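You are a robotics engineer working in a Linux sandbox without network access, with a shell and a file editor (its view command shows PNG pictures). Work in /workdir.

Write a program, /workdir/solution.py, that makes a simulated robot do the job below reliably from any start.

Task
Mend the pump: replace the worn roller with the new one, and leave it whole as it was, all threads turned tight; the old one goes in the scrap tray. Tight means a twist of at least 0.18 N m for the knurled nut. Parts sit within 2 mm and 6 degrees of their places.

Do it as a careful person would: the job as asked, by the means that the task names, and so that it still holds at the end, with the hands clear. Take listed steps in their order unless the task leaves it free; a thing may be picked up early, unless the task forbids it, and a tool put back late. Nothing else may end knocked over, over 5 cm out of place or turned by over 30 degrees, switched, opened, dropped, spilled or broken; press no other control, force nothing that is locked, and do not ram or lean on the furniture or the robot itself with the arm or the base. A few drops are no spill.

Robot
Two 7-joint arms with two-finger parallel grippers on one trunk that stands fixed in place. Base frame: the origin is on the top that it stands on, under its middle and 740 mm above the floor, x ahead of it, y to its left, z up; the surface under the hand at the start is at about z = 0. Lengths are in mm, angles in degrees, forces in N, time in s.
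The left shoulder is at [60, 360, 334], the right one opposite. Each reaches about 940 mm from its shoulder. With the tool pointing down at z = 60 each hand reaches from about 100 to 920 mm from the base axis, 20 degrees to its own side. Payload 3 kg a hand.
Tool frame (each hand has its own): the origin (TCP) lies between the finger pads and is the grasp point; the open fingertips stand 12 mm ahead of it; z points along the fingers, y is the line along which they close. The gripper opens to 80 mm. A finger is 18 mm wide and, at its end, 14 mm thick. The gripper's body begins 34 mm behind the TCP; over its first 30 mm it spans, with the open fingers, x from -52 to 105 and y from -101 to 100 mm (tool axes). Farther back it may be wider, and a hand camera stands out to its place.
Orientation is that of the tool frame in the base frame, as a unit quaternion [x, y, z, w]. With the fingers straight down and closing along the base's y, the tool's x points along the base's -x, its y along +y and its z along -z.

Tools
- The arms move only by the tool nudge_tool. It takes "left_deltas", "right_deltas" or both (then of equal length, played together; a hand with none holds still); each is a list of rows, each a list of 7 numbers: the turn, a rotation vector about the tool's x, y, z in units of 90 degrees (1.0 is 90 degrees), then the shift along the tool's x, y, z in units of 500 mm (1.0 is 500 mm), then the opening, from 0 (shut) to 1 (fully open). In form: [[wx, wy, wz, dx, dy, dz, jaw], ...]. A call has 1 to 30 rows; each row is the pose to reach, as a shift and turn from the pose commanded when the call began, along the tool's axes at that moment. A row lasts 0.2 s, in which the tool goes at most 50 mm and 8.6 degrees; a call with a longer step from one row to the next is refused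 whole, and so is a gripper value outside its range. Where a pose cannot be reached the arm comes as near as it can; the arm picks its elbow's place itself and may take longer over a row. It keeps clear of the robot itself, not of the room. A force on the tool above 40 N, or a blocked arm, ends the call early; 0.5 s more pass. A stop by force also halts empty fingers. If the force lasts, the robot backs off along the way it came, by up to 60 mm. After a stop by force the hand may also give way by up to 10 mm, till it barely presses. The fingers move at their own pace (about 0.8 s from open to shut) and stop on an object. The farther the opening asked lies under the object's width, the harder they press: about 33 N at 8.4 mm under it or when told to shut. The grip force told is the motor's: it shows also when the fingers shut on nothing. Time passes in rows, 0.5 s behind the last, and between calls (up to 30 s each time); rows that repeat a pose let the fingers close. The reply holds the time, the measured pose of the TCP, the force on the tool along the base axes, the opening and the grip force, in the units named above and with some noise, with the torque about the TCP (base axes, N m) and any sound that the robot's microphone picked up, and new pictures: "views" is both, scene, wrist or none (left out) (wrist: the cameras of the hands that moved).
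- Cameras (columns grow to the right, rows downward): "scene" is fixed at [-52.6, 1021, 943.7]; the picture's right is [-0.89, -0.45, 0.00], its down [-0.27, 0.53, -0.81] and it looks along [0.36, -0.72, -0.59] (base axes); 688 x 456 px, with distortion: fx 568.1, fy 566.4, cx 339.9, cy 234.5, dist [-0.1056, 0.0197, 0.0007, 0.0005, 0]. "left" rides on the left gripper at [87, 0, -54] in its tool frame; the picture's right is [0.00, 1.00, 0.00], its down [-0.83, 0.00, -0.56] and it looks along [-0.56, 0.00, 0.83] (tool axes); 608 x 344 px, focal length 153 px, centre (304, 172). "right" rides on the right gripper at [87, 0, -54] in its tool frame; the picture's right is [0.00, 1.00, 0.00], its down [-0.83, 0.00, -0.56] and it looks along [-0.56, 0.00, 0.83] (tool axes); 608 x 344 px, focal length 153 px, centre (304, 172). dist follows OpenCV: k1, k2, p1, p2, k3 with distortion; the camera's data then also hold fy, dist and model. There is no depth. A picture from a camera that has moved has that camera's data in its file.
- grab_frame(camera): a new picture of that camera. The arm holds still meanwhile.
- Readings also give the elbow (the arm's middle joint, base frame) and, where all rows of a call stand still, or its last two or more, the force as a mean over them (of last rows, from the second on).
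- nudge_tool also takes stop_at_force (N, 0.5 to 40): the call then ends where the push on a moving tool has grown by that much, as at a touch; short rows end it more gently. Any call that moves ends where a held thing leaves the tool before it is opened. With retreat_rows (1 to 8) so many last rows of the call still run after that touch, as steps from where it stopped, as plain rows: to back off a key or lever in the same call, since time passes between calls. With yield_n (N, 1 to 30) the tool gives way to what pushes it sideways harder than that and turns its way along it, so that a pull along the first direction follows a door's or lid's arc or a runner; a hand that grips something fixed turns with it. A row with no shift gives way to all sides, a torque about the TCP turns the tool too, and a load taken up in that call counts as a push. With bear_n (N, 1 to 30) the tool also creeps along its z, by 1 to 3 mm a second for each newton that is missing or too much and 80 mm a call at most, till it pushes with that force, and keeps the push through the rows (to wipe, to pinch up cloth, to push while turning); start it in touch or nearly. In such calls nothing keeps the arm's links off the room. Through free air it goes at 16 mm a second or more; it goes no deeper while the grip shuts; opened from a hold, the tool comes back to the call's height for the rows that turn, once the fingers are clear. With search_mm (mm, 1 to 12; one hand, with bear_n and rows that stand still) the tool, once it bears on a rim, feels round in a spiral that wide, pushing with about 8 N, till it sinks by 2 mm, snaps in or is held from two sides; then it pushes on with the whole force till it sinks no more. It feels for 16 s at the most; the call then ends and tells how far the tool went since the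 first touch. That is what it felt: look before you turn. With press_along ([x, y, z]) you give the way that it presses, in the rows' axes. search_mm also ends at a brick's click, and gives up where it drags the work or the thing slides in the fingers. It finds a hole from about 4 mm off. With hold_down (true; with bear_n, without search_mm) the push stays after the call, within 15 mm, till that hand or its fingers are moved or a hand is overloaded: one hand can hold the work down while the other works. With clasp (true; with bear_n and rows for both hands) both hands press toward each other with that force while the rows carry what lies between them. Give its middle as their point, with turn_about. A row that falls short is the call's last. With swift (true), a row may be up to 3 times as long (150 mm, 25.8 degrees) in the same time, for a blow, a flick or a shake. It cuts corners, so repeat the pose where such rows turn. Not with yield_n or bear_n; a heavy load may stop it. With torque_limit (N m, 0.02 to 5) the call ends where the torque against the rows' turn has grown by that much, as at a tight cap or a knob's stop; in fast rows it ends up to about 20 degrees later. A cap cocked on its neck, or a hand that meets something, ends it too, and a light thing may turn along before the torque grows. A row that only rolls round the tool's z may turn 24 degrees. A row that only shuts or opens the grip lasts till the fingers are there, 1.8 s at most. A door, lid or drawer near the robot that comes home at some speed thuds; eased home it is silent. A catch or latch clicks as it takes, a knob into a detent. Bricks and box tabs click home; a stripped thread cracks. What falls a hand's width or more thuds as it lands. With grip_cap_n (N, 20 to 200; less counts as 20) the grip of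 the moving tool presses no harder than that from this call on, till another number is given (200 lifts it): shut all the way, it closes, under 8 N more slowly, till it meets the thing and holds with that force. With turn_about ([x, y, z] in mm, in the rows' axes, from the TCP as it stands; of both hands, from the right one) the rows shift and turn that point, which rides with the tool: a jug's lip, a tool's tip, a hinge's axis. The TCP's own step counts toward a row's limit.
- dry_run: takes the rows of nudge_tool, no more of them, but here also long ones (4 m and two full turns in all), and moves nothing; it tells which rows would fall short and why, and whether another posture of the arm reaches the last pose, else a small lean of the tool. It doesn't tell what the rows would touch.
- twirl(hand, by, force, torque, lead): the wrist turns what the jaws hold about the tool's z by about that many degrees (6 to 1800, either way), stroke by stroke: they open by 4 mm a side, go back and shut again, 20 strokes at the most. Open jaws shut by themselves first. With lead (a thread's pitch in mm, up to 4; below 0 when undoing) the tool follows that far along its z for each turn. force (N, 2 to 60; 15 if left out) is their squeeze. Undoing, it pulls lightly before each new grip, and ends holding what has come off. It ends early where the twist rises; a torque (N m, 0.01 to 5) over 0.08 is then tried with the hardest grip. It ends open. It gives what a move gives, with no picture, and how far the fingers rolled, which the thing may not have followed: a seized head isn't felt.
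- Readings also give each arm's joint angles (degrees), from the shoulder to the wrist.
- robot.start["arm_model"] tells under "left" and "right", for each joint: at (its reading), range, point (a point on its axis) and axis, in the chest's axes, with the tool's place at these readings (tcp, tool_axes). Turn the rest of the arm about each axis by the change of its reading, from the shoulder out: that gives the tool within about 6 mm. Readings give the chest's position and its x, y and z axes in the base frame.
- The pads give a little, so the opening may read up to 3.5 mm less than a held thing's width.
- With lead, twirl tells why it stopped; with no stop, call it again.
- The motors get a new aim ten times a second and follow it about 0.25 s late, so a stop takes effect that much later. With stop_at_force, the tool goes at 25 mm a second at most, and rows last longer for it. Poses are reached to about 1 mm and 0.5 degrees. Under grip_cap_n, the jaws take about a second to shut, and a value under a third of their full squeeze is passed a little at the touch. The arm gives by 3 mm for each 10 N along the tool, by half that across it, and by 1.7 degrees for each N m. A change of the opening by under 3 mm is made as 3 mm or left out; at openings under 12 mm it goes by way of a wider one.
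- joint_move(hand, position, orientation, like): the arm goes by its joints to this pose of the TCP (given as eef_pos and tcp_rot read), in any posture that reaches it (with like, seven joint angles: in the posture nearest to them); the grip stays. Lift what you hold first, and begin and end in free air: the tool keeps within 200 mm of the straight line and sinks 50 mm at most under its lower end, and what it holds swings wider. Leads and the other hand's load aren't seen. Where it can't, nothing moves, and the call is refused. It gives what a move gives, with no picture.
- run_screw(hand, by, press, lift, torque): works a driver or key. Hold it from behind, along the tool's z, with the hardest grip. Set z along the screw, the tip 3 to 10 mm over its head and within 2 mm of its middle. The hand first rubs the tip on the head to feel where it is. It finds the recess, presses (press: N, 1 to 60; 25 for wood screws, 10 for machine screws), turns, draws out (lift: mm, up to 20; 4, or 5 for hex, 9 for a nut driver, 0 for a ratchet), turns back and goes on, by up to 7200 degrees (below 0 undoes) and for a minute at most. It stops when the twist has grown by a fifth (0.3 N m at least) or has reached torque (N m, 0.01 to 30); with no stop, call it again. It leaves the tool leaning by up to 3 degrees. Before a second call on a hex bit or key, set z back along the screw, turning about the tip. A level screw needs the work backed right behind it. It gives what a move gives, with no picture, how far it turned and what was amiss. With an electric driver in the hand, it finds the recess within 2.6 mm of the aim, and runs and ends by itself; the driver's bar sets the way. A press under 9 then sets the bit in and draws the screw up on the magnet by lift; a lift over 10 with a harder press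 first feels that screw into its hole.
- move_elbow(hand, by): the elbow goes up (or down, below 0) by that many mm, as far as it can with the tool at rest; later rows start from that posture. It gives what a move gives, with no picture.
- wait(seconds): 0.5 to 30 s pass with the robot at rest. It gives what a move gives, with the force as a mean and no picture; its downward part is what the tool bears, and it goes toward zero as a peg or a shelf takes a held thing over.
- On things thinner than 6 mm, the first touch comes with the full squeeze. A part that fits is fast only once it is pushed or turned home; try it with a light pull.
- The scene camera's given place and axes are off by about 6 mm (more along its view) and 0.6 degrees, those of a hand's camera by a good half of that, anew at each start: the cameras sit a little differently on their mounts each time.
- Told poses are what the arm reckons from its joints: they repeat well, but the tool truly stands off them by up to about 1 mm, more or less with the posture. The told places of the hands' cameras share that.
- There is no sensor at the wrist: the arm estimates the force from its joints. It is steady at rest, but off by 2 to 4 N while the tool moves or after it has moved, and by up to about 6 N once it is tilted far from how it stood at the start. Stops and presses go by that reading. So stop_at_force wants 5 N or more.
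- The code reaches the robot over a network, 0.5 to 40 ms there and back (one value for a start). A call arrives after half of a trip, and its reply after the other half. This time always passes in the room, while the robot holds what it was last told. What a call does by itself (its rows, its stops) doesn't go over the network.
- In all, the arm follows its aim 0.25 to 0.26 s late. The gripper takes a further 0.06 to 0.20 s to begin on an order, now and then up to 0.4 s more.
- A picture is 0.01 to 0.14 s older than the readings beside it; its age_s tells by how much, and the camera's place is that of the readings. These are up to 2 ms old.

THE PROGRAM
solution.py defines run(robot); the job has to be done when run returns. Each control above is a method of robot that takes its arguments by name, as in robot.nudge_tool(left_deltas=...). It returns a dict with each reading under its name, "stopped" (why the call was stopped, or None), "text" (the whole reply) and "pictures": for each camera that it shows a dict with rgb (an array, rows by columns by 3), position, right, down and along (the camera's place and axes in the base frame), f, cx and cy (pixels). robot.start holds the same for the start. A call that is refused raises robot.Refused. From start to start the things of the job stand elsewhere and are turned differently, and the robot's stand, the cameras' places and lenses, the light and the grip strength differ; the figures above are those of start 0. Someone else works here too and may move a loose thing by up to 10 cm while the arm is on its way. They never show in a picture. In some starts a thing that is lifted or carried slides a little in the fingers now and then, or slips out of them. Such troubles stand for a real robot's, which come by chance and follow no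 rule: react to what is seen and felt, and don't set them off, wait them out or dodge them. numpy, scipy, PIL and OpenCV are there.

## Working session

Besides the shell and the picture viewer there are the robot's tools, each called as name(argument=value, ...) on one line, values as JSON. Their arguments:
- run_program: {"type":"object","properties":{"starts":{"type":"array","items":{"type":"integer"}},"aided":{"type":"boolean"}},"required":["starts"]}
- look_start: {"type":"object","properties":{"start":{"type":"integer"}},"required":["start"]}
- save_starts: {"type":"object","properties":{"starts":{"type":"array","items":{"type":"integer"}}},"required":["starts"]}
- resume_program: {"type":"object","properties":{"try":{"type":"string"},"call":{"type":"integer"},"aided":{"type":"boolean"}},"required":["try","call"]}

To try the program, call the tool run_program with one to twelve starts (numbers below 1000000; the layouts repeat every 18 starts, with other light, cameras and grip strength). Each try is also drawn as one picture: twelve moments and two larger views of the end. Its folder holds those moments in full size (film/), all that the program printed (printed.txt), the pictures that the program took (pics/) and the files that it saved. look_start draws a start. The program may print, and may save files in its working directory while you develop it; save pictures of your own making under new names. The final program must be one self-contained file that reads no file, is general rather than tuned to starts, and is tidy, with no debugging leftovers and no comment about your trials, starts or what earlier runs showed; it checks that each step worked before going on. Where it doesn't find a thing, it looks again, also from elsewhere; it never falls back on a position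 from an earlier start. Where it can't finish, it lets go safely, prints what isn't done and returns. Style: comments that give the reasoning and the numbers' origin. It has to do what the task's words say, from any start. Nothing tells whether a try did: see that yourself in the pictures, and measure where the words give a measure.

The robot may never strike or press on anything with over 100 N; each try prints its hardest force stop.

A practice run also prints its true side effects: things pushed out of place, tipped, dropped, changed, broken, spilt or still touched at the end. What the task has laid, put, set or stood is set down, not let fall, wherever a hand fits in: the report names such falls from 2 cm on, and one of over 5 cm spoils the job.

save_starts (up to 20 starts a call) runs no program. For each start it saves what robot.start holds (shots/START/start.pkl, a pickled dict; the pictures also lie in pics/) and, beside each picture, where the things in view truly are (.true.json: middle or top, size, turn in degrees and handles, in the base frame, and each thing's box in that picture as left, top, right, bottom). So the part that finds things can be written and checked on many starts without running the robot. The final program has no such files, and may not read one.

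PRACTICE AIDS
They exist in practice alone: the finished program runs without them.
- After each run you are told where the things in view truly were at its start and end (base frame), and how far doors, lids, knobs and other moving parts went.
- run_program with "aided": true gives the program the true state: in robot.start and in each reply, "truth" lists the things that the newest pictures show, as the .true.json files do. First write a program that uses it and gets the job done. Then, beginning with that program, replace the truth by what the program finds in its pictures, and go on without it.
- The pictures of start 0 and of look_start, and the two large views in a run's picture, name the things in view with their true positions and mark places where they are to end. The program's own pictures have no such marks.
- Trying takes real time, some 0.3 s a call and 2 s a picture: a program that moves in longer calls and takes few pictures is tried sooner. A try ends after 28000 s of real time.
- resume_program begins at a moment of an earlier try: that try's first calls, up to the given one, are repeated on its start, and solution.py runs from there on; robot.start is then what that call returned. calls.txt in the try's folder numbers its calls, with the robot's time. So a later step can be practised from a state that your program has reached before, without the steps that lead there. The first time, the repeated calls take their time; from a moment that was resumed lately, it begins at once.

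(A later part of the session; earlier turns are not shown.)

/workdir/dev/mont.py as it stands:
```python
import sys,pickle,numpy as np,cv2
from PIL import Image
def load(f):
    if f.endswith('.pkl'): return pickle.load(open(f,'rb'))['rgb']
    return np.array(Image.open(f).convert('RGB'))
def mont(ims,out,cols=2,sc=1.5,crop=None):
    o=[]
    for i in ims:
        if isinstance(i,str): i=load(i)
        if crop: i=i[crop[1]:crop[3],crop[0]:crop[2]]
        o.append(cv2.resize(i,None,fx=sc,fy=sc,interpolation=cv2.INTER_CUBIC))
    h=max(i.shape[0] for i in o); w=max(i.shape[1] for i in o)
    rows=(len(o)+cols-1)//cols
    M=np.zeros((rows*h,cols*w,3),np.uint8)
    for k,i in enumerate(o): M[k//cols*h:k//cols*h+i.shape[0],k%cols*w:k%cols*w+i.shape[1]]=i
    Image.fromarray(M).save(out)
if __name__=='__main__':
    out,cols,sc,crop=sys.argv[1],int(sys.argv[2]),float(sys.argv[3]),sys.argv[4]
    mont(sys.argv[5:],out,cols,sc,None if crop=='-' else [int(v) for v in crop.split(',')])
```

```bash
cd /workdir && cat src/10_geometry.py src/20_shapes.py src/30_vision.py
```

```text
import copy

import cv2
import numpy as np
from scipy.spatial.transform import Rotation


# ------------------------------------------------------------------ geometry

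UP = np.array([0.0, 0.0, 1.0])


def turn(axis, degrees):
    return Rotation.from_euler(axis, degrees, degrees=True).as_matrix()


def wrap(degrees, period=360.0):
    return (degrees + period / 2) % period - period / 2


def unit(v):
    return v / (np.linalg.norm(v, axis=-1, keepdims=True) + 1e-12)


def heading(v):
    return float(np.degrees(np.arctan2(v[1], v[0])))


def flat_distance(a, b):
    return float(np.hypot(a[0] - b[0], a[1] - b[1]))


def grid(x0, x1, y0, y1, step, z=0.0):
    """Points on a level plane, as an array of x by y by 3."""
    x, y = np.meshgrid(np.arange(x0, x1 + 0.1, step), np.arange(y0, y1 + 0.1, step), indexing="ij")
    return np.stack([x, y, np.full(x.shape, float(z))], -1)


class Pose:
    """A rigid placement. `a @ b` chains two, and calling one maps points."""

    def __init__(self, p=(0, 0, 0), R=None):
        self.p = np.array(p, float)
        self.R = np.eye(3) if R is None else np.array(R, float)

    @staticmethod
    def level(x, y, z=0.0, yaw=0.0):
        return Pose((x, y, z), turn("z", yaw))

    def __call__(self, points):
        return np.asarray(points, float) @ self.R.T + self.p

    def __matmul__(self, other):
        return Pose(self(other.p), self.R @ other.R)

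    def inverse(self):
        return Pose(-self.R.T @ self.p, self.R.T)

    def nudged(self, step):
        """Shifted by step[:3] mm and turned by step[3:] degrees about its own origin."""
        spin = cv2.Rodrigues(np.radians(np.asarray(step[3:], float)))[0]
        return Pose(self.p + step[:3], spin @ self.R)

    @property
    def yaw(self):
        return heading(self.R[:, 0])

    @property
    def tilt(self):
        return float(np.degrees(np.arccos(np.clip(self.R[2, 2], -1, 1))))


def hand_pose(point, yaw, pitch=0.0):
    """The tool pointing down. At yaw 0 its camera is on the robot's side; pitch 34 aims that straight down."""
    return Pose(point, turn("z", yaw) @ np.diag([-1.0, 1.0, -1.0]) @ turn("y", pitch))


def hand_yaw(tool):
    return heading(tool.R[:, 1]) - 90


def raised(pose, by):
    return Pose(pose.p + by * UP, pose.R)


def at_height(pose, z):
    return raised(pose, z - pose.p[2])


def angle_between(a, b):
    return float(np.degrees(Rotation.from_matrix(a.R.T @ b.R).magnitude()))


# -------------------------------------------------------------------- shapes

# Colour directions in which the inside of an outline exceeds its outside.
# Differences of channels ignore shading; ANY takes every kind of step.
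DARK = (-0.58, -0.58, -0.58)
RED = (1.0, -0.6, -0.4)
YELLOW = (0.8, 0.5, -1.3)
BLUE = (-1.3, -0.1, 0.9)
ANY = (0.0, 0.0, 0.0)


def ring(corners, radius, spacing):
    """Points and outward normals round a convex polygon grown by a radius."""
    corners = np.array(corners, float).reshape(-1, 2)
    if len(corners) == 1:
        count = max(12, int(2 * np.pi * radius / spacing))
        angles = (np.arange(count) + 0.5) * 2 * np.pi / count
        normals = np.c_[np.cos(angles), np.sin(angles)]
        return corners + radius * normals, normals
    points, normals = [], []
    for i, here in enumerate(corners):
        after = corners[(i + 1) % len(corners)]
        begin = np.radians(heading(here - corners[i - 1]) - 90)
        sweep = np.radians((heading(after - here) - heading(here - corners[i - 1])) % 360)
        count = max(2, int(sweep * radius / spacing))
        for a in begin + sweep * (np.arange(count) + 0.5) / count:
            normals.append([np.cos(a), np.sin(a)])
            points.append(here + radius * np.array(normals[-1]))
        side = np.array([np.cos(begin + sweep), np.sin(begin + sweep)])
        count = max(1, int(np.linalg.norm(after - here) / spacing))
        for t in (np.arange(count) + 0.5) / count:
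            normals.append(side)
            points.append(here + t * (after - here) + radius * side)
    return np.array(points), np.array(normals)


def lifted(xy, z):
    return np.c_[xy, np.full(len(xy), float(z))]


def samples(points, along, out, colour):
    """Edge samples, a row each: place, tangent, outward direction, colour step."""
    points = np.asarray(points, float).reshape(-1, 3)
    return np.hstack([points] + [np.broadcast_to(v, points.shape) for v in (along, out, colour)])


class Prism:
    """A convex solid: a rounded polygon drawn out along z. Without a colour it only hides."""

    def __init__(self, corners, radius, z0, z1, colour=None, spacing=2.0, foot=True, crease=False):
        self.xy, self.normals = ring(corners, radius, spacing)
        self.z0, self.z1, self.colour = z0, z1, colour
        self.spacing, self.foot, self.crease = spacing, foot, crease
        _, keep = np.unique(np.round(np.arctan2(*self.normals.T[::-1]) / 0.2), return_index=True)
        sides = np.c_[self.normals[keep], np.zeros(len(keep)), (self.xy * self.normals).sum(1)[keep]]
        self.planes = np.vstack([sides, [0, 0, 1, z1], [0, 0, -1, -z0]])

    def edges(self, eye):
        """The outline seen from eye: where a face turned to it meets one turned away."""
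        if self.colour is None:
            return []
        facing = ((eye[:2] - self.xy) * self.normals).sum(1)
        front = facing > 0
        out = lifted(self.normals, 0)
        along = np.cross(UP, out)
        rows = []
        for z, sign in ((self.z1, 1), (self.z0, -1))[:2 if self.foot else 1]:
            seen = sign * (eye[2] - z) > 0
            rim = front != seen
            rows.append(samples(lifted(self.xy[rim], z), along[rim], out[rim] + sign * UP, self.colour))
            if seen and self.crease:
                rows.append(samples(lifted(self.xy[front], z), along[front], out[front], ANY))
        count = max(1, int((self.z1 - self.z0) / self.spacing))
        heights = self.z0 + (self.z1 - self.z0) * (np.arange(count) + 0.5) / count
        for i in np.flatnonzero(front != np.roll(front, 1)):
            t = facing[i] / (facing[i] - facing[i - 1])
            xy = self.xy[i] + t * (self.xy[i - 1] - self.xy[i])
            rows.append(samples(np.c_[np.tile(xy, (count, 1)), heights], UP, out[i], self.colour))
        return rows

    def rim(self):
        return lifted(self.xy, self.z1)

    def hides(self, points, eye, grow):
        """Whether the solid, grown by some mm, lies between each point and the eye."""
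        room = self.planes[:, 3] + grow - points @ self.planes[:, :3].T
        rate = (eye - points) @ self.planes[:, :3].T
        t = room / np.where(np.abs(rate) < 1e-9, 1e-9, rate)
        enter = np.where(rate < 0, t, 0).max(1)
        leave = np.where(rate >= 0, t, 1).min(1)
        return np.maximum(enter, 0.004) < leave


def cylinder(x, y, radius, z0, z1, colour=None, **options):
    return Prism([(x, y)], radius, z0, z1, colour, **options)


def box(x0, x1, y0, y1, z0, z1, radius=0.5, colour=None, **options):
    x0, x1, y0, y1 = x0 + radius, x1 - radius, y0 + radius, y1 - radius
    return Prism([(x0, y0), (x1, y0), (x1, y1), (x0, y1)], radius, z0, z1, colour, **options)


class Mark:
    """A circle, or an arc of one, on a face that looks up (side 1) or down (side -1)."""

    planes = None

    def __init__(self, x, y, radius, z, colour, side=1, arc=(0, 360), spacing=1.5, inward=False):
        xy, normals = ring([(x, y)], radius, spacing)
        keep = (np.degrees(np.arctan2(normals[:, 1], normals[:, 0])) - arc[0]) % 360 <= arc[1] - arc[0]
        out = lifted(normals[keep], 0)
        self.rows = samples(lifted(xy[keep], z), np.cross(UP, out), -out if inward else out, colour)
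        self.z, self.side = z, side

    def edges(self, eye):
        return [self.rows] if self.side * (eye[2] - self.z) > 5 else []

    def rim(self):
        return self.rows[:, :3]


class Hose:
    """A round hose along a line of points: its two flanks as the eye sees them."""

    planes = None

    def __init__(self, line, radius, colour):
        line = np.array(line, float)
        self.points, self.along = (line[1:] + line[:-1]) / 2, unit(np.diff(line, axis=0))
        self.radius, self.colour = radius, colour

    def edges(self, eye):
        out = unit(np.cross(self.along, eye - self.points))
        return [samples(self.points + s * self.radius * out, self.along, s * out, self.colour) for s in (1, -1)]

    def rim(self):
        return self.points + self.radius * UP


# ------------------------------------------------------------------ pictures

class Mount:
    """How a hand camera truly sits (a small shift and turn of its told pose) and tints."""

    def __init__(self):
        self.error = np.zeros(6)
        self.known = False
        self.table_colour = None


def gripper_solids(gap):
    """The fingers and the gripper's body in the tool frame, as they block the camera's view."""
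    solids = [box(-18, 18, -102, 102, -90, -36)]
    for side in (-1, 1):
        for x, near, far, z0, z1 in ((9, 0, 15, -10, 12), (10, 5, 21, -22, -8), (11, 6, 28, -36, -20)):
            y0, y1 = sorted((side * (gap / 2 + near), side * (gap / 2 + far)))
            solids.append(box(-x, x, y0, y1, z0, z1))
    return solids


class View:
    """One hand-camera picture, with the poses of the camera and the tool."""

    def __init__(self, picture, mount, tool, gap):
        self.rgb = cv2.GaussianBlur(np.asarray(picture["rgb"], np.float32), (0, 0), 0.5)
        axes = np.array([picture["right"], picture["down"], picture["along"]], float).T
        self.told = Pose(picture["position"], Rotation.from_matrix(axes).as_matrix())
        self.f, self.centre = picture["f"], np.array([picture["cx"], picture["cy"]], float) - 0.5
        self.mount, self.tool, self.gripper = mount, tool, gripper_solids(gap)

    def camera(self, error=None):
        return self.told @ Pose().nudged(self.mount.error if error is None else error)

    def from_tool(self):
        """The same view with the tool frame as its world, for what the fingers hold."""
        view = copy.copy(self)
        view.told, view.tool = self.tool.inverse() @ self.told, Pose()
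        return view

    def project(self, points, camera=None):
        camera = camera or self.camera()
        local = (np.asarray(points, float) - camera.p) @ camera.R
        return self.centre + self.f * local[..., :2] / np.maximum(local[..., 2:], 1.0)

    def on_plane(self, pixels, z):
        """Where the rays through these pixels meet the level plane at height z."""
        camera = self.camera()
        slopes = (np.asarray(pixels, float) - self.centre) / self.f
        rays = np.concatenate([slopes, np.ones(slopes.shape[:-1] + (1,))], -1) @ camera.R.T
        return camera.p + rays * (z - camera.p[2]) / np.minimum(rays[..., 2:], -1e-3)

    def sees(self, points, things=(), margin=4):
        """Which points are in the picture and not behind the gripper or the (shape, pose) things."""
        points = np.asarray(points, float).reshape(-1, 3)
        camera, pixels = self.camera(), self.project(points)
        height, width = self.rgb.shape[:2]
        clear = ((points - camera.p) @ camera.R[:, 2] > 20) & (pixels >= margin).all(1)
        clear &= (pixels[:, 0] < width - margin) & (pixels[:, 1] < height - margin)
        slack = 0.8 if self.mount.known else 4.0
        for shape, pose, grow in [(self.gripper, self.tool, slack)] + [(s, p, -0.3) for s, p in things]:
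            back = pose.inverse()
            local, eye = back(points), back(camera.p)
            for solid in shape:
                if solid.planes is not None and clear.any():
                    clear[clear] = ~solid.hides(local[clear], eye, grow)
        return clear

    def colours(self, pixels):
        """The colours at these pixel places, interpolated."""
        pixels = np.asarray(pixels, np.float32)
        flat = pixels.reshape(-1, 2)
        padded = np.resize(flat, (len(flat) // 512 + 1, 512, 2))
        found = cv2.remap(self.rgb, padded, None, cv2.INTER_CUBIC, borderMode=cv2.BORDER_REPLICATE)
        return found.reshape(-1, 3)[:len(flat)].reshape(pixels.shape[:-1] + (3,))

    def tints(self):
        """Per pixel how much lighter, greener and warmer than the table it is, as logarithms.

        Ratios to the table's own colour are free of the camera's cast, and the last
        two also of shadows. The table fills most of the work area in a camera's first view.
        """
        if self.mount.table_colour is None:
            spots = grid(100, 450, -350, 450, 10).reshape(-1, 3)
            colours = np.log(self.colours(self.project(spots[self.sees(spots)])).clip(0) + 4)
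            self.mount.table_colour = np.median(colours - colours[:, 1:2], 0) + np.median(colours[:, 1])
        r, g, b = np.moveaxis(np.log(cv2.GaussianBlur(self.rgb, (0, 0), 1.0) + 4) - self.mount.table_colour, 2, 0)
        return (r + g + b) / 3, g - (r + b) / 2, r - b

    def open_pixels(self, things, z):
        """A mask of the pixels that show the plane at height z past the gripper and the things."""
        height, width = self.rgb.shape[:2]
        pixels = np.stack(np.meshgrid(np.arange(1, width, 3), np.arange(1, height, 3)), -1)
        points = self.on_plane(pixels, z)
        clear = self.sees(points, things).reshape(points.shape[:2]) & (np.abs(points[..., :2]) < 900).all(2)
        return cv2.resize(clear.astype(np.uint8), (width, height), interpolation=cv2.INTER_NEAREST) > 0


# -------------------------------------------------------------- edge fitting

def outline(view, shape, pose, others=()):
    """The edge samples of a shape that this view shows, in the shape's frame."""
    eye = pose.inverse()(view.camera().p)
    rows = np.vstack([np.zeros((0, 12))] + [r for solid in shape for r in solid.edges(eye)])
    return rows[view.sees(pose(rows[:, :3]), [(shape, pose), *others])]


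def edge_profiles(view, rows, pose, reach):
    """The colour step across each sample, at half-pixel offsets up to `reach` either way."""
    pixels = view.project(pose(rows[:, :3]))
    along = unit(view.project(pose(rows[:, :3] + 0.1 * rows[:, 3:6])) - pixels)
    normals = along[:, ::-1] * (1, -1)
    outward = view.project(pose(rows[:, :3] + 0.1 * rows[:, 6:9])) - pixels
    normals *= np.where((normals * outward).sum(1) < 0, -1, 1)[:, None]
    offsets = np.arange(-2 * reach - 2, 2 * reach + 3) / 2
    places = pixels[:, None] + offsets[None, :, None] * normals[:, None]
    colour = sum(view.colours(places + k * along[:, None]) for k in (-0.8, 0, 0.8)) / 3
    steps = colour[:, :-4] - colour[:, 4:]
    grey = steps.mean(2, keepdims=True)
    size = np.sqrt(3 * grey[..., 0] ** 2 + 4 * ((steps - grey) ** 2).sum(2))
    signed = np.einsum("nkc,nc->nk", steps, rows[:, 9:])
    return pixels, normals, offsets[2:-2], np.where(rows[:, 9:].any(1)[:, None], signed, size)


def match_edges(view, rows, pose, reach):
    """For each sample the edge found next to it: pixel, normal and weight (0 for none)."""
    pixels, normals, offsets, steps = edge_profiles(view, rows, pose, reach)
    middle = steps[:, 1:-1]
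    peaks = (middle >= steps[:, :-2]) & (middle > steps[:, 2:]) & (middle > 0)
    # A near edge beats a stronger one at the end of the search.
    liking = np.sqrt(np.abs(middle)) * np.exp(-(offsets[1:-1] / reach) ** 2) * peaks
    index, k = np.arange(len(rows)), liking.argmax(1) + 1
    before, top, after = (steps[index, k + d] for d in (-1, 0, 1))
    shift = offsets[k] + 0.25 * (before - after) / np.minimum(before - 2 * top + after, -1e-6)
    # Steps under 6 grey levels are grain; from 30 on an edge counts fully.
    weight = np.clip((top - 6) / 24, 0, 1) * (liking.max(1) > 0)
    return pixels + np.clip(shift, -reach, reach)[:, None] * normals, normals, weight


LEVEL = (30, 30, 0, 0, 0, 20)        # a thing that stands level: x, y and yaw are open
ROUND = (30, 30, 0, 0, 0, 0)         # the same where its yaw does not show
MOUNT = (4, 4, 4, 0.4, 0.4, 0.4)     # a hand camera's mounting error, as the task gives it


def fit(views, shape, pose, spread=LEVEL, others=(), reaches=(5, 3, 2, 2), mount=None):
    """Moves a shape until its outline lies on the edges in the views.

    `spread` tells how far each of x, y, z and the three turns may be off (0 holds it).
    With `mount`, that camera's error is fitted too. Returns the pose and the share
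    of the outline that was found within a pixel.
    """
    spread = np.array(spread, float)
    free, start, step = spread > 0, pose, np.zeros(6)
    for reach in reaches:
        matches = []
        for view in views:
            rows = outline(view, shape, pose, others)
            if len(rows):
                matches.append((view, rows[:, :3], *match_edges(view, rows, pose, reach)))
        if sum((m[4] > 0).sum() for m in matches) < 8:
            return pose, 0.0

        def misses(x):
            step[free] = x[:free.sum()]
            trial, error = start.nudged(step), x[free.sum():] if mount else None
            return np.concatenate([((view.project(trial(points), view.camera(error)) - found) * normals).sum(1)
                                   for view, points, found, normals, _ in matches])

        # Gauss-Newton with Cauchy weights; neighbouring samples share their errors,
        # so each counts as good to about a pixel against the spreads.
        weights = np.concatenate([m[4] for m in matches])
        prior = 1 / np.r_[spread[free], MOUNT if mount else ()] ** 2
        x = np.r_[step[free], mount.error if mount else ()]
        miss = misses(x)
        slopes = np.array([(misses(x + 0.01 * e) - miss) / 0.01 for e in np.eye(len(x))]).reshape(-1, len(miss)).T
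        change = np.zeros(len(x))
        for scale in np.geomspace(reach, 0.2 * reach, 6):
            w = weights / (1 + ((miss + slopes @ change) / scale) ** 2)
            change = -np.linalg.solve(slopes.T @ (slopes * w[:, None]) + np.diag(prior),
                                      slopes.T @ (w * miss) + prior * x)
        miss = misses(x + change)
        pose = start.nudged(step)
        if mount:
            mount.error = (x + change)[free.sum():]
    return pose, float(np.mean((np.abs(miss) < 1.0) & (weights > 0.1)))
```

```bash
cd /workdir && cat src/40_models.py; cat dev/hooks.py; cat dev/lg; cat dev/util.py; cat build.sh; ls runs | tail -30
```

```text
# -------------------------------------------------------- the pump and parts

# Sizes are the pump's own, measured on pictures of it. The pump's frame has its origin on
# the table under the rotor, x along the bridge, and the label and worn roller towards -y.
# A part's frame has its origin at the foot of its axis.
PINS = [24 * turn("z", angle)[:2, 0] for angle in (-90, 30, 150)]
STUD_X, STUD_TOP, PIN_TOP, DECK = 66.0, 129.0, 106.0, 64.5
TRAY_FLOOR = 4.0


def nut_shape(x=0.0, y=0.0, z=0.0):
    return [cylinder(x, y, 12.55, z + 6.2, z + 18, DARK), cylinder(x, y, 8, z, z + 6.2, DARK),
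            Mark(x, y, 3.1, z + 18, DARK)]


def bridge_shape(x=0.0, y=0.0, z=0.0):
    return [box(x - 77.9, x + 77.9, y - 14.9, y + 14.9, z, z + 8, 12.6, ANY, spacing=3),
            cylinder(x, y, 13.43, z + 8, z + 24, YELLOW), Mark(x, y, 8.32, z + 24, ANY),
            *(Mark(x + s * STUD_X, y, 3.4, z + 8, ANY, spacing=1.0) for s in (-1, 1))]


def plate_shape(x=0.0, y=0.0, z=0.0):
    holes = [(x + px, y + py) for px, py in PINS]
    return [Prism(holes, 7.5, z, z + 4.6, RED), cylinder(x, y, 7.75, z + 4.6, z + 24.4, RED),
            *(Mark(*hole, 3.0, z + 4.6, RED, inward=True, spacing=1.0) for hole in holes)]


def roller_shape(x=0.0, y=0.0, z=0.0, colour=ANY):
    return [cylinder(x, y, 10.5, z, z + 26, colour, spacing=1.5, crease=True),
            Mark(x, y, 3.3, z + 26, DARK, spacing=1.0), Mark(x, y, 3.3, z, DARK, side=-1, spacing=1.0)]


def worn_roller_shape(x=0.0, y=0.0, z=0.0):
    return [cylinder(x, y, 10.3, z, z + 26, RED, spacing=1.5)]


def pump_shape():
    """What stays on the pump: housing, rotor, track, hose, posts, studs, pins, two good rollers."""
    solids = [box(-100, 100, -70, 70, 4, DECK, 3, ANY, spacing=5, foot=False),
              cylinder(0, 0, 35.4, DECK, 76.15, ANY, spacing=3, foot=False),
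              Mark(0, 0, 49.9, 86.9, BLUE, arc=(3, 177), spacing=3),
              Mark(0, 0, 42.3, 86.9, BLUE, arc=(3, 177), spacing=3, inward=True),
              cylinder(*PINS[0], 2.83, 76, PIN_TOP, ANY, foot=False)]
    for side, pin in zip((1, -1), PINS[1:]):
        solids += [Hose([(side * 39.6, y, 83.1) for y in np.linspace(-45, 0, 16)], 3.7, YELLOW),
                   cylinder(side * STUD_X, 0, 6.9, DECK, 108.6, ANY, foot=False),
                   cylinder(side * STUD_X, 0, 2.92, 108.6, 127, ANY, foot=False),
                   cylinder(*pin, 10.5, 76, 102, ANY, foot=False, crease=True)]
    return solids


def tray_shape():
    return [box(-60, 60, -45, 45, 26, 30, 9, RED, spacing=4), box(-57, 57, -42, 42, 0, 26, 9, RED, spacing=4)]


# What each thing looks like next to the table, from the (light, green, warm) tints.
def is_table(light, green, warm):
    return (green > -0.016) & (green < 0.05) & (np.abs(warm) < 0.08)


def is_white(light, green, warm):
    return (green < -0.016) & (green > -0.1) & (np.abs(warm) < 0.15)


def is_black(light, green, warm):
    return (light < -0.6) & (green < -0.01) & (np.abs(warm) < 0.25)


def is_red(light, green, warm):
    return (green < -0.25) & (warm > 0.5)


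def is_brass(light, green, warm):
    return (green > 0.08) & (warm > 0.58)


def is_brown(light, green, warm):
    return (np.abs(green + 0.05) < 0.15) & (warm > 0.45)


def is_blue(light, green, warm):
    return warm < -0.25


# ------------------------------------------------------------------- finding

def patches(view, looks, area, z, things=(), alone=False):
    """Where patches of a colour lie on the plane at height z, if they cover about `area` mm².

    With `alone`, only those that have mostly table round them.
    """
    tints, shown = view.tints(), view.open_pixels(things, z)
    mask = cv2.morphologyEx((looks(*tints) & shown).astype(np.uint8), cv2.MORPH_CLOSE, np.ones((3, 3)))
    table = is_table(*tints)
    count, labels, stats, _ = cv2.connectedComponentsWithStats(mask)
    found = []
    for label in np.flatnonzero(stats[1:, cv2.CC_STAT_AREA] >= 10) + 1:
        patch = (labels == label).astype(np.uint8)
        hull = cv2.convexHull(view.on_plane(cv2.findNonZero(patch)[:, 0], z)[:, :2].astype(np.float32))
        # Half hidden it shows less; seen from the side or with its shadow, a few times more.
        if not 0.25 * area < cv2.contourArea(hull) < 5 * area:
            continue
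        border = (cv2.dilate(patch, np.ones((17, 17))) > cv2.dilate(patch, np.ones((5, 5)))) & shown
        if not alone or (table & border).sum() > 0.6 * border.sum():
            found.append(np.r_[cv2.minAreaRect(hull)[0], z])
    return found


def likeness(view, shape, pose, others):
    """A quick score of how much edge lies within three pixels of the shape's outline."""
    rows = outline(view, shape, pose, others)
    if len(rows) < 12:
        return 0.0
    _, _, offsets, steps = edge_profiles(view, rows, pose, 3)
    return float((np.clip(steps / 40, 0, 1) * np.exp(-(offsets / 4) ** 2)).max(1).mean())


def best_fit(view, shape, guesses, spread, others=(), tries=3):
    """Fits the shape from the likeliest of the guessed poses. Returns the best pose and its share."""
    ranked = sorted(guesses, key=lambda pose: -likeness(view, shape, pose, others))
    fits = [fit([view], shape, pose, spread, others, reaches=(7, 5, 3, 2, 2)) for pose in ranked[:tries]]
    return max(fits, key=lambda result: result[1], default=(None, 0.0))


def shown_share(view, shape, pose, others=()):
    """How much of a shape's outline this view shows."""
    eye = pose.inverse()(view.camera().p)
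    return len(outline(view, shape, pose, others)) / sum(len(r) for solid in shape for r in solid.edges(eye))


# ======================= development hooks (not part of the final program)
import pickle as _pickle, time as _time, traceback as _tb, os as _os
np.set_printoptions(suppress=True, precision=1, linewidth=250)
_log = open('log.txt', 'w'); _depth = [0]; _now = [0.0, 0]; _views = {}
def _say(*a): print(f'{_now[1]:3d} {_now[0]:6.1f}', ' ' * _depth[0], *a, file=_log, flush=True)
def _fmt(v):
    if isinstance(v, Pose): return f'[{v.p[0]:.1f} {v.p[1]:.1f} {v.p[2]:.1f} y{v.yaw:.1f} t{min(v.tilt,180-v.tilt):.1f}]'
    if isinstance(v, Thing): return v.name
    if isinstance(v, View): return f'view{getattr(v, "n", "")}'
    if isinstance(v, (float, np.floating)): return f'{v:.2f}'
    if isinstance(v, (tuple, list)): return '(' + ' '.join(_fmt(x) for x in v[:4]) + ')'
    if isinstance(v, Arm): return v.side
    if callable(v): return ''
    return str(v)
def _trace(cls, name, enter=True, extra=None):
    f = getattr(cls, name)
    def g(self, *a, **k):
        if enter: _say(name, *map(_fmt, a))
        _depth[0] += 1
        try: r = f(self, *a, **k)
        except Trouble as e:
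            if not hasattr(e, 'said'): _say('!!', type(e).__name__, e); e.said = 1
            raise
        finally: _depth[0] -= 1
        if extra: _say('=', name, extra(self, r, *a))
        elif r is not None and not isinstance(r, View): _say('=', name, _fmt(r))
        return r
    setattr(cls, name, g)
_last = {}
_fit0 = fit
def fit(views, shape, pose, *a, **k):
    r = _fit0(views, shape, pose, *a, **k); _last['fit'] = r; return r
_quiet = ('rise', 'best_arm', 'lean_for', 'tool_for', 'stroke', 'regrip', 'use', 'over_pump', 'travel', 'observe', 'lookouts', 'place_of', 'turns_at_pump', 'nut_grasp', 'mend', 'note_held', 'measure_hold', 'calibrate', 'choose_arm')
for _n, _f in list(vars(Job).items()):
    if callable(_f) and not _n.startswith(('_', 'plan_')) and _n not in _quiet: _trace(Job, _n)
_trace(Job, 'calibrate', True, lambda s, r: f'{s.arm.side} {np.round(s.arm.mount.error,2).tolist()} {_fmt(s.scene.pump.pose)} {_last["fit"][1]:.2f}')
_trace(Job, 'measure_hold', False, lambda s, r, p, v: f'{_fmt(r)} {_fmt(v)} {p.name} grip-point {p.held((0,0,p.grip))} axis {p.held.R[:,2]*57.3} yaw {hand_yaw(p.held.inverse()):.1f} {_last["fit"][1]:.2f}')
_trace(Thing, 'follow', False, lambda s, r, v, *a: f'{s.name} {_fmt(v)} {_fmt(_last["fit"])}')
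_trace(Thing, 'search', False, lambda s, r, v, *a: f'{s.name} {_fmt(v)} {r} {_fmt(s.pose)}')
_look0 = Arm.look
def _look(self):
    v = _look0(self); v.n = _now[1]; _views[v.n] = v; return v
Arm.look = _look
class _Proxy:
    def __init__(s, robot, replay=None, upto=0):
        s.robot, s.Refused, s.rec, s.replay, s.upto = robot, robot.Refused, open('record.pkl', 'wb'), replay, upto
        s.start = replay[0][2] if replay else robot.start
        s.keep('start', {}, s.start)
    def keep(s, name, kw, r):
        r = dict(r); r['pictures'] = {c: {**p, 'rgb': cv2.imencode('.png', np.asarray(p['rgb']))[1]} for c, p in (r.get('pictures') or {}).items() if name != 'start'}
        _pickle.dump((name, kw, r), s.rec); s.rec.flush()
    def __getattr__(s, name):
        def call(**kw):
            _now[1] += 1
            if _now[1] <= s.upto:
                n0, k0, r = s.replay[_now[1]]
                if n0 != name: raise SystemExit(f'replay diverges at {_now[1]}: {n0} != {name}')
            else:
                try: r = getattr(s.robot, name)(**kw)
                except s.Refused as e: _say('REFUSED', name, kw.get('position'), str(e)[:200]); _pickle.dump((name, kw, {'refused': str(e), 'pictures': {}}), s.rec); raise
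            if 'refused' in r: raise s.Refused(r['refused'])
            s.keep(name, kw, r); _now[0] = r.get('time_s', _now[0])
            if r.get('truth') and name == 'grab_frame':
                _say('T', '; '.join(f"{t['name']} {t.get('centre')} {t.get('yaw')} {t.get('tilt','')}" for t in r['truth'] if t['name'] not in ('leaflet',)))
            if name != 'grab_frame':
                side = kw.get('hand') or ('left' if 'left_deltas' in kw else 'right')
                more = ' | '.join(l for l in r['text'].split('\n') if not l.startswith(('left_', 'right_', 'chest', 'time_s')) and 'joints allow' not in l and 'stops so far' not in l)
                if name == 'move_elbow': more = ''
                opts = {k: v for k, v in kw.items() if k not in ('views', 'hand') and 'deltas' not in k}
                R = Rotation.from_quat(r[side + '_tcp_rot']).as_matrix()
                _say('.', name[:5], side[0], len(kw.get(side + '_deltas', [])), ' '.join(f'{k[:4]}={v}' for k, v in opts.items() if k != 'grip_cap_n' and not isinstance(v, list)), np.array(r[side + '_eef_pos']), f'y{hand_yaw(Pose(R=R)):.1f} t{180-Pose(R=R).tilt:.1f}',
                     'F', np.array(r[side + '_ft_force']), f"Tz {r[side+'_torque'][2]:.2f} g {r[side+'_finger_gap']}/{r[side+'_grasp_force']:.0f}", 'q', np.round(r[side + '_joint angles']).astype(int)[[0, 2, 3, 4, 6] if name == 'joint_move' else [2, 3, 4, 6]], more[:260])
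            return r
        return call
def _load(path):
    out = []
    with open(path, 'rb') as f:
        while True:
            try: n, k, r = _pickle.load(f)
            except (EOFError, _pickle.UnpicklingError): return out
            for p in r['pictures'].values(): p['rgb'] = cv2.imdecode(p['rgb'], -1)
            out.append((n, k, r))
_mend0 = Job.mend
def _mend(self):
    try: _mend0(self)
    except Slipped:
        self.arm.load = None; self.arm.look(); self.arm.call('wait', seconds=2); self.arm.look()
        for p in self.scene.parts: p.held = None
        for _, v in zip(range(3), self.lookouts()): pass
        raise
Job.mend = _mend
_run0 = run
_RESUME = None
def run(robot):
    t = _time.process_time()
    try: _run0(_Proxy(robot, *((_load(_RESUME[0]), _RESUME[1]) if _RESUME else ())))
    except Exception:
        _say(_tb.format_exc()); print('CRASH', _tb.format_exc()[-300:])
    _say('END cpu', round(_time.process_time() - t))
#!/bin/bash
# lg run start from to [width] : compact log lines by call number
awk -v a=$3 -v b=$4 '$1>=a && $1<=b' /workdir/runs/$1_start$2/log.txt | grep -v " T " | sed -E 's/ +/ /g; s/\[ /[/g; s/nudge //; s/ \((left|right) hand\)//; s/hand out of reach, approached as far as the arm can: row [0-9]+/SHORT/; s/the force on the tool changed by as much as was asked.*/TOUCH/; s/\(the readings are from.*//' | cut -c1-${5:-170}
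import sys,glob,pickle,json,os
sys.path.insert(0,'/workdir/dev')
from mont import mont
for f in sorted(glob.glob('/workdir/src/*.py')): exec(compile(open(f).read(),f,'exec'))
np.set_printoptions(suppress=True,precision=2,linewidth=200)
def loadview(f,mount):
    d=pickle.load(open(f,'rb'))
    v=View(d,mount,Pose(d['p'],d['R']),d['gap']); v.d=d; return v
def draw(view,items,sc=4,pad=12,box=None,others=(),reach=0):
    """items: (shape,pose)"""
    pts=[]
    for sh,po in items:
        r=outline(view,sh,po,[o for o in list(items)+list(others) if o[0] is not sh or o[1] is not po])
        if len(r): pts.append(view.project(po(r[:,:3])))
    P=np.vstack(pts) if pts else np.array([[0,0],[607,343]])
    if box is None:
        x0,y0=np.maximum(P.min(0)-pad,0).astype(int); x1,y1=np.minimum(P.max(0)+pad,[608,344]).astype(int)
    else: x0,y0,x1,y1=box
    im=cv2.resize(np.ascontiguousarray(view.d['rgb'][y0:y1,x0:x1]),None,fx=sc,fy=sc,interpolation=cv2.INTER_CUBIC)
    for p in (P-[x0,y0]+.5)*sc-.5 if pts else []:
        cv2.circle(im,(int(p[0]*16),int(p[1]*16)),16,(0,255,255),-1,cv2.LINE_AA,4)
    return im
def load_record(path):
    out=[]
    with open(path,'rb') as f:
        while True:
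            try: n,k,r=pickle.load(f)
            except (EOFError,pickle.UnpicklingError): return out
            out.append((n,k,r))
def rec(run,start): return load_record(f'/workdir/runs/{run}_start{start}/record.pkl')
def rgb_of(r): return [cv2.imdecode(p['rgb'],-1) for p in r['pictures'].values()][0]
#!/bin/bash
# build.sh [dev [run_dir call]]
cd /workdir; cat src/*.py > solution.py
if [ "$1" = dev ]; then cat dev/hooks.py >> solution.py; fi
if [ -n "$2" ]; then echo "_RESUME = ('/workdir/runs/$2/record.pkl', $3)" >> solution.py; fi
python3 -m py_compile solution.py && wc -l solution.py
011_start28
011_start31
011_start32
011_start33
011_start34
012_start23
012_start25
012_start9
013_start37
013_start50
014_start37
014_start50
015_start37
015_start50
016_start20
016_start21
016_start32
016_start34
017_start36
017_start38
017_start39
017_start40
017_start41
017_start42
017_start45
017_start46
017_start47
017_start48
017_start49
017_start53
```

```bash
cd /workdir && dev/lg 017 38 335 380 220; echo ------; dev/lg 017 53 105 135 220
```

```text
335 551.5 . r 2 [336.7 -82.5 180.1] y-254.7 t0.2 F [2. 0.9 0.5] Tz 0.00 g 35.4/0 q [-1 157 0 -60] 
336 556.6 . r 12 stop=8.0 [336.2 -82.9 64.6] y-255.2 t0.1 F [0.4 -0.6 1.2] Tz 0.04 g 35.4/0 q [0 157 0 -59] 
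337 556.6 = follow new roller view337 ([335.8 -82.7 0.0 y0.0 t0.0] 0.94)
337 556.6 close_on new roller [335.8 -82.7 25.0 y-75.0 t0.0]
338 558.7 . r 8 stop=8.0 [335.8 -83.1 25. ] y-254.7 t0.2 F [0.8 0.3 2. ] Tz 0.07 g 35.4/0 q [0 155 -1 -60] 
339 560.0 . r 2 [335.7 -83.1 25.1] y-254.7 t0.1 F [0.8 0.4 2.2] Tz 0.07 g 19.1/31 q [0 155 -1 -60] 
339 560.0 = close_on True
340 561.7 . r 5 [335.4 -83.7 55. ] y-254.7 t0.2 F [0.6 -0.6 -1.2] Tz 0.02 g 19.1/31 q [0 157 -1 -59] 
340 561.7 approach pump [201.6 125.1 100.0 y-136.9 t0.3]
341 564.4 . r 7 [335.9 -82. 180. ] y-254.7 t0.2 F [-1.8 -0.5 -1.7] Tz 0.07 g 19.1/31 q [1 157 0 -60] 
342 565.3 . r 2 [335.4 -82.7 214.5] y-254.7 t0.2 F [0. 0.6 -0.9] Tz 0.00 g 19.1/31 q [1 156 0 -60] 
343 568.1 . joint r 0 [201.4 125.5 214.4] y43.5 t0.5 F [0. -1.1 -1.4] Tz -0.03 g 19.1/31 q [65 9 134 0 30] 
344 569.2 . r 3 [201.7 125. 180.2] y43.1 t0.3 F [0.7 0.1 1.4] Tz 0.15 g 19.1/31 q [2 136 0 30] 
345 569.2 = follow pump view345 ([220.4 139.1 -0.3 y-47.3 t0.2] 0.88)
345 569.2 = measure_hold True view345 new roller grip-point [-0.4 -0.1 0.2] axis [1.2 -0.1 -57.3] yaw -254.7 0.78
346 570.6 . r 4 [202.7 122.3 137. ] y42.3 t0.6 F [0.6 -1.4 0.7] Tz 0.14 g 19.1/31 q [2 137 0 31] 
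347 571.5 . r 2 [201.6 122.5 137. ] y42.9 t1.2 F [1.2 -1.4 0.1] Tz 0.03 g 19.1/32 q [2 136 0 31] 
348 572.4 . r 2 [202.9 122.3 136.4] y42.5 t1.3 F [0.2 -1.6 0.1] Tz 0.09 g 19.1/31 q [2 136 1 30] 
349 573.4 . r 2 [201.6 122.3 136.9] y43.0 t0.7 F [0.2 -0.7 -0.5] Tz 0.11 g 19.1/31 q [2 137 0 31] 
350 578.2 . r 21 stop=8.0 [202.6 122.2 100.9] y42.6 t0.9 F [-1.6 0.3 1.3] Tz 0.01 g 19.1/31 q [2 136 0 31] stopped in row 21: TOUCH
350 578.2 release new roller
351 579.4 . r 2 [202.6 122.2 100.8] y42.6 t0.9 F [-1.5 0.5 0.6] Tz 0.01 g 35.1/0 q [2 136 0 31] 
352 580.7 . r 4 [202.3 122.3 135.8] y42.6 t0.9 F [1.2 0.8 -0.3] Tz -0.07 g 35.1/0 q [3 136 0 31] 
352 580.7 lift_of new roller
352 580.7 approach pump [202.3 122.3 135.8 y-137.4 t0.9]
353 581.8 . r 3 [202.2 122.5 179.8] y42.6 t0.9 F [-0.4 1.1 -2.2] Tz 0.06 g 35.1/0 q [3 136 0 30] 
354 581.8 = follow pump view354 ([220.2 139.5 0.1 y-47.2 t0.4] 0.92)
354 581.8 = lift_of -0.06
354 581.8 install roller plate
354 581.8 put_on roller plate 0.00
354 581.8 bring roller plate [220. 138.8 102.1] 
354 581.8 pick_up roller plate [220. 138.8 102.1]
355 582.9 . r 2 [202.2 122.4 179.9] y42.6 t0.9 F [0. -0.4 0. ] Tz 0.08 g 31.9/0 q [3 136 0 30] 
355 582.9 approach roller plate [580.0 -120.0 22.0 y-80.1 t0.0]
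356 583.8 . r 2 [202.3 122.6 215.6] y42.6 t1.1 F [0.6 0.3 -0.8] Tz 0.04 g 31.9/0 q [4 134 0 30] 
357 587.0 . joint r 0 [580.4 -120.2 214.8] y-260.1 t0.2 F [-1. 0.9 -1. ] Tz 0.03 g 31.9/0 q [28 -4 121 1 -76] 
358 588.1 . r 3 [579.3 -119.8 180.3] y-260.0 t0.4 F [0.8 -1.3 -1.4] Tz 0.04 g 31.9/0 q [-3 122 1 -76] 
359 588.1 = follow pump view359 ([216.0 143.8 -1.2 y-47.4 t0.4] 0.85)
359 588.1 = follow scrap tray view359 ([205.6 -158.3 0.0 y119.9 t0.0] 0.62)
359 588.1 = follow roller plate view359 ([580.4 -119.8 0.0 y-109.7 t0.0] 0.74)
360 593.4 . r 12 stop=8.0 [580.1 -120.5 62.2] y-260.0 t0.3 F [-0.5 0.5 0.7] Tz 0.09 g 31.9/0 q [-2 122 2 -76] 
361 593.4 = follow roller plate view361 ([580.3 -119.6 0.0 y-109.8 t0.0] 0.84)
361 593.4 close_on roller plate [580.3 -119.6 22.0 y-79.8 t0.0]
362 594.4 . r 2 [580.6 -119.7 62.1] y-259.6 t0.3 F [-0.2 0.8 2.1] Tz 0.03 g 31.9/0 q [-2 121 1 -76] 
363 596.7 . r 9 stop=8.0 [579.8 -119. 21.2] y-259.6 t0.3 F [1.3 -0.3 1.6] Tz 0.14 g 31.9/0 q [-1 120 2 -77] 
364 597.6 . r 2 [581. -119.2 22.2] y-260.1 t0.3 F [0.4 -0.2 -0.1] Tz 0.04 g 31.9/0 q [-1 120 1 -76] 
365 598.5 . r 2 [579.6 -119.9 22.5] y-259.7 t0.2 F [0.8 -1.1 0.7] Tz 0.00 g 31.9/0 q [-1 120 2 -77] 
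366 599.4 . r 2 [580.4 -120.2 22.1] y-259.7 t0.2 F [0.6 0.8 0.3] Tz 0.01 g 31.9/0 q [-1 120 2 -77] 
367 600.7 . r 2 [580.4 -120.2 22.1] y-259.7 t0.2 F [0.6 0.8 0.6] Tz 0.01 g 15.1/31 q [-1 120 2 -77] 
367 600.7 = close_on True
368 602.2 . r 5 [580.5 -119.4 51.4] y-259.7 t0.2 F [0.4 -1. -1.2] Tz 0.00 g 15.1/31 q [-1 121 1 -76] 
368 602.2 approach pump [216.9 142.8 122.9 y-17.2 t0.5]
369 604.2 . r 7 [580.1 -119.5 180. ] y-259.8 t0.2 F [0.5 -1. -1. ] Tz -0.03 g 15.1/31 q [0 122 0 -76] 
370 605.1 . r 2 [580.6 -119.3 215.8] y-259.7 t0.2 F [-0.5 0.8 0. ] Tz 0.00 g 15.1/31 q [0 121 0 -76] 
371 606.3 . joint r 0 [527.1 -41.1 215.8] y-248.0 t0.6 F [0.5 -0.9 0.3] Tz 0.09 g 15.1/31 q [34 0 123 0 -78] stopped: the force on the tool passed its limit at 73 N 
371 606.3 !! Trouble the right arm met something on its way
371 606.3 END cpu 19
------
105 170.7 . r 2 [162.3 76.7 214.5] y-158.4 t0.3 F [1.2 -2.5 -1.2] Tz -0.30 g 25.0/39 q [33 145 6 -130] 
106 172.3 . joint r 0 [280.3 199.7 214.3] y-156.8 t0.2 F [0.2 -2.1 0.3] Tz -0.06 g 25.0/39 q [66 3 114 -1 -134] 
107 173.5 . r 3 [279.5 200.5 180.7] y-156.3 t0.2 F [0.7 -2.2 1.3] Tz -0.17 g 25.0/39 q [3 115 -1 -134] 
108 173.5 = follow pump view108 ([192.6 15.7 -1.1 y-62.6 t0.2] 0.76)
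108 173.5 = follow scrap tray view108 ([403.8 91.4 0.0 y128.0 t0.0] 0.81)
108 173.5 = measure_hold False view108 knurled nut 1 grip-point [-0. 0. 0.] axis [-0.1 -0.1 -57.3] yaw -158.4 0.40
108 173.5 lay_down knurled nut 1 [280.0 200.0 14.0 y23.6 t0.2]
109 174.5 . r 2 [280.2 200. 180. ] y-156.3 t0.2 F [1. -2.4 0.8] Tz -0.17 g 25.0/39 q [3 115 -1 -134] 
110 181.3 . r 16 stop=8.0 [280.2 199.2 23.7] y-156.3 t0.2 F [-0.1 -1. 0.8] Tz -0.07 g 25.0/39 q [2 114 -3 -133] 
111 183.0 . r 13 stop=6 [280.4 199.7 17.5] y-156.3 t0.2 F [0.8 -1.7 2.4] Tz -0.01 g 25.0/39 q [2 113 -3 -133] stopped in row 6: TOUCH
111 183.0 release knurled nut 1
112 184.1 . r 2 [280.4 199.7 17.4] y-156.3 t0.2 F [0.9 -1.6 2. ] Tz 0.00 g 42.0/0 q [2 113 -3 -133] 
113 185.4 . r 4 [279.8 200.2 53. ] y-156.3 t0.2 F [0.4 -1.7 -0.9] Tz 0.02 g 42.0/0 q [3 115 -3 -133] 
113 185.4 = lay_down True
113 185.4 unscrew knurled nut 2
113 185.4 grip_nut knurled nut 2 1 0
114 186.4 . r 2 [279.9 200.3 52.9] y-156.3 t0.2 F [0.4 -1.7 -1.1] Tz -0.02 g 42.0/0 q [3 115 -3 -133] 
114 186.4 approach pump [222.8 -42.6 130.1 y-152.2 t0.0]
115 188.3 . r 7 [280. 200. 179.8] y-156.3 t0.2 F [0.8 -2.2 -0.5] Tz -0.32 g 42.0/0 q [4 116 -2 -134] 
116 189.2 . r 2 [280.4 200.1 215.4] y-156.3 t0.2 F [2.2 -2.2 -0.9] Tz -0.13 g 42.0/0 q [4 114 -2 -134] 
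117 193.9 . joint r 0 [223.2 -43.3 214.7] y27.9 t0.2 F [1.3 -0.8 -0.3] Tz -0.08 g 42.0/0 q [61 2 162 1 34] 
118 195.0 . r 3 [222.4 -42. 180.6] y28.0 t0.3 F [-1.2 -2.5 1. ] Tz -0.10 g 42.0/0 q [3 163 2 34] 
119 195.0 = follow pump view119 ([193.2 17.8 -0.8 y-62.5 t0.2] 0.92)
119 195.0 = follow scrap tray view119 ([401.1 89.3 0.0 y127.6 t0.0] 0.76)
119 195.0 close_on knurled nut 2 [223.7 -41.2 130.0 y-152.2 t0.0]
120 196.1 . r 2 [223.8 -41.2 180.5] y27.5 t0.1 F [-0.6 -1.9 0.4] Tz -0.07 g 42.0/0 q [3 163 2 34] 
121 198.8 . r 11 stop=8.0 [224. -41. 129.9] y27.8 t0.2 F [0.2 -1.1 1.6] Tz -0.02 g 42.0/0 q [4 164 1 35] 
122 200.1 . r 2 [224. -41. 130.] y27.8 t0.2 F [-0.1 -2.1 3.1] Tz -0.02 g 25.5/39 q [4 164 1 35] 
122 200.1 = close_on True
123 202.5 . r 9 [223.2 -41.3 130.6] y-171.7 t0.3 F [-1.8 -1. 4.1] Tz -0.20 g 25.2/39 q [-10 164 -4 -123] 
124 204.0 . r 2 [223.2 -41.3 130.5] y-171.5 t0.3 F [2.1 -2. 1.2] Tz -0.17 g 36.2/0 q [-10 164 -4 -123] 
125 206.3 . r 9 [220.2 -44.9 127.3] y27.5 t0.6 F [-9.4 -11.2 0.8] Tz 0.29 g 36.0/0 q [10 164 3 33] 
126 207.3 . r 2 [224.6 -43.1 128.3] y27.5 t0.6 F [-4.8 -11.3 -7. ] Tz -0.04 g 35.5/0 q [10 164 2 34] 
127 208.2 . r 2 [226.6 -35.5 135.1] y27.4 t0.9 F [1.5 -1.5 0. ] Tz 0.06 g 36.2/0 q [10 163 3 33] 
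128 209.2 . r 2 [223.7 -41.5 130.2] y28.0 t0.6 F [-0.5 -0.1 0.4] Tz -0.09 g 36.2/0 q [10 164 4 32] 
129 210.5 . r 2 [223.7 -41.5 130.2] y28.0 t0.6 F [-0.4 0. 0.7] Tz -0.08 g 0.0/28 q [10 164 4 32] 
129 210.5 !! Trouble the fingers lost knurled nut 2
129 210.5 END cpu 8
```

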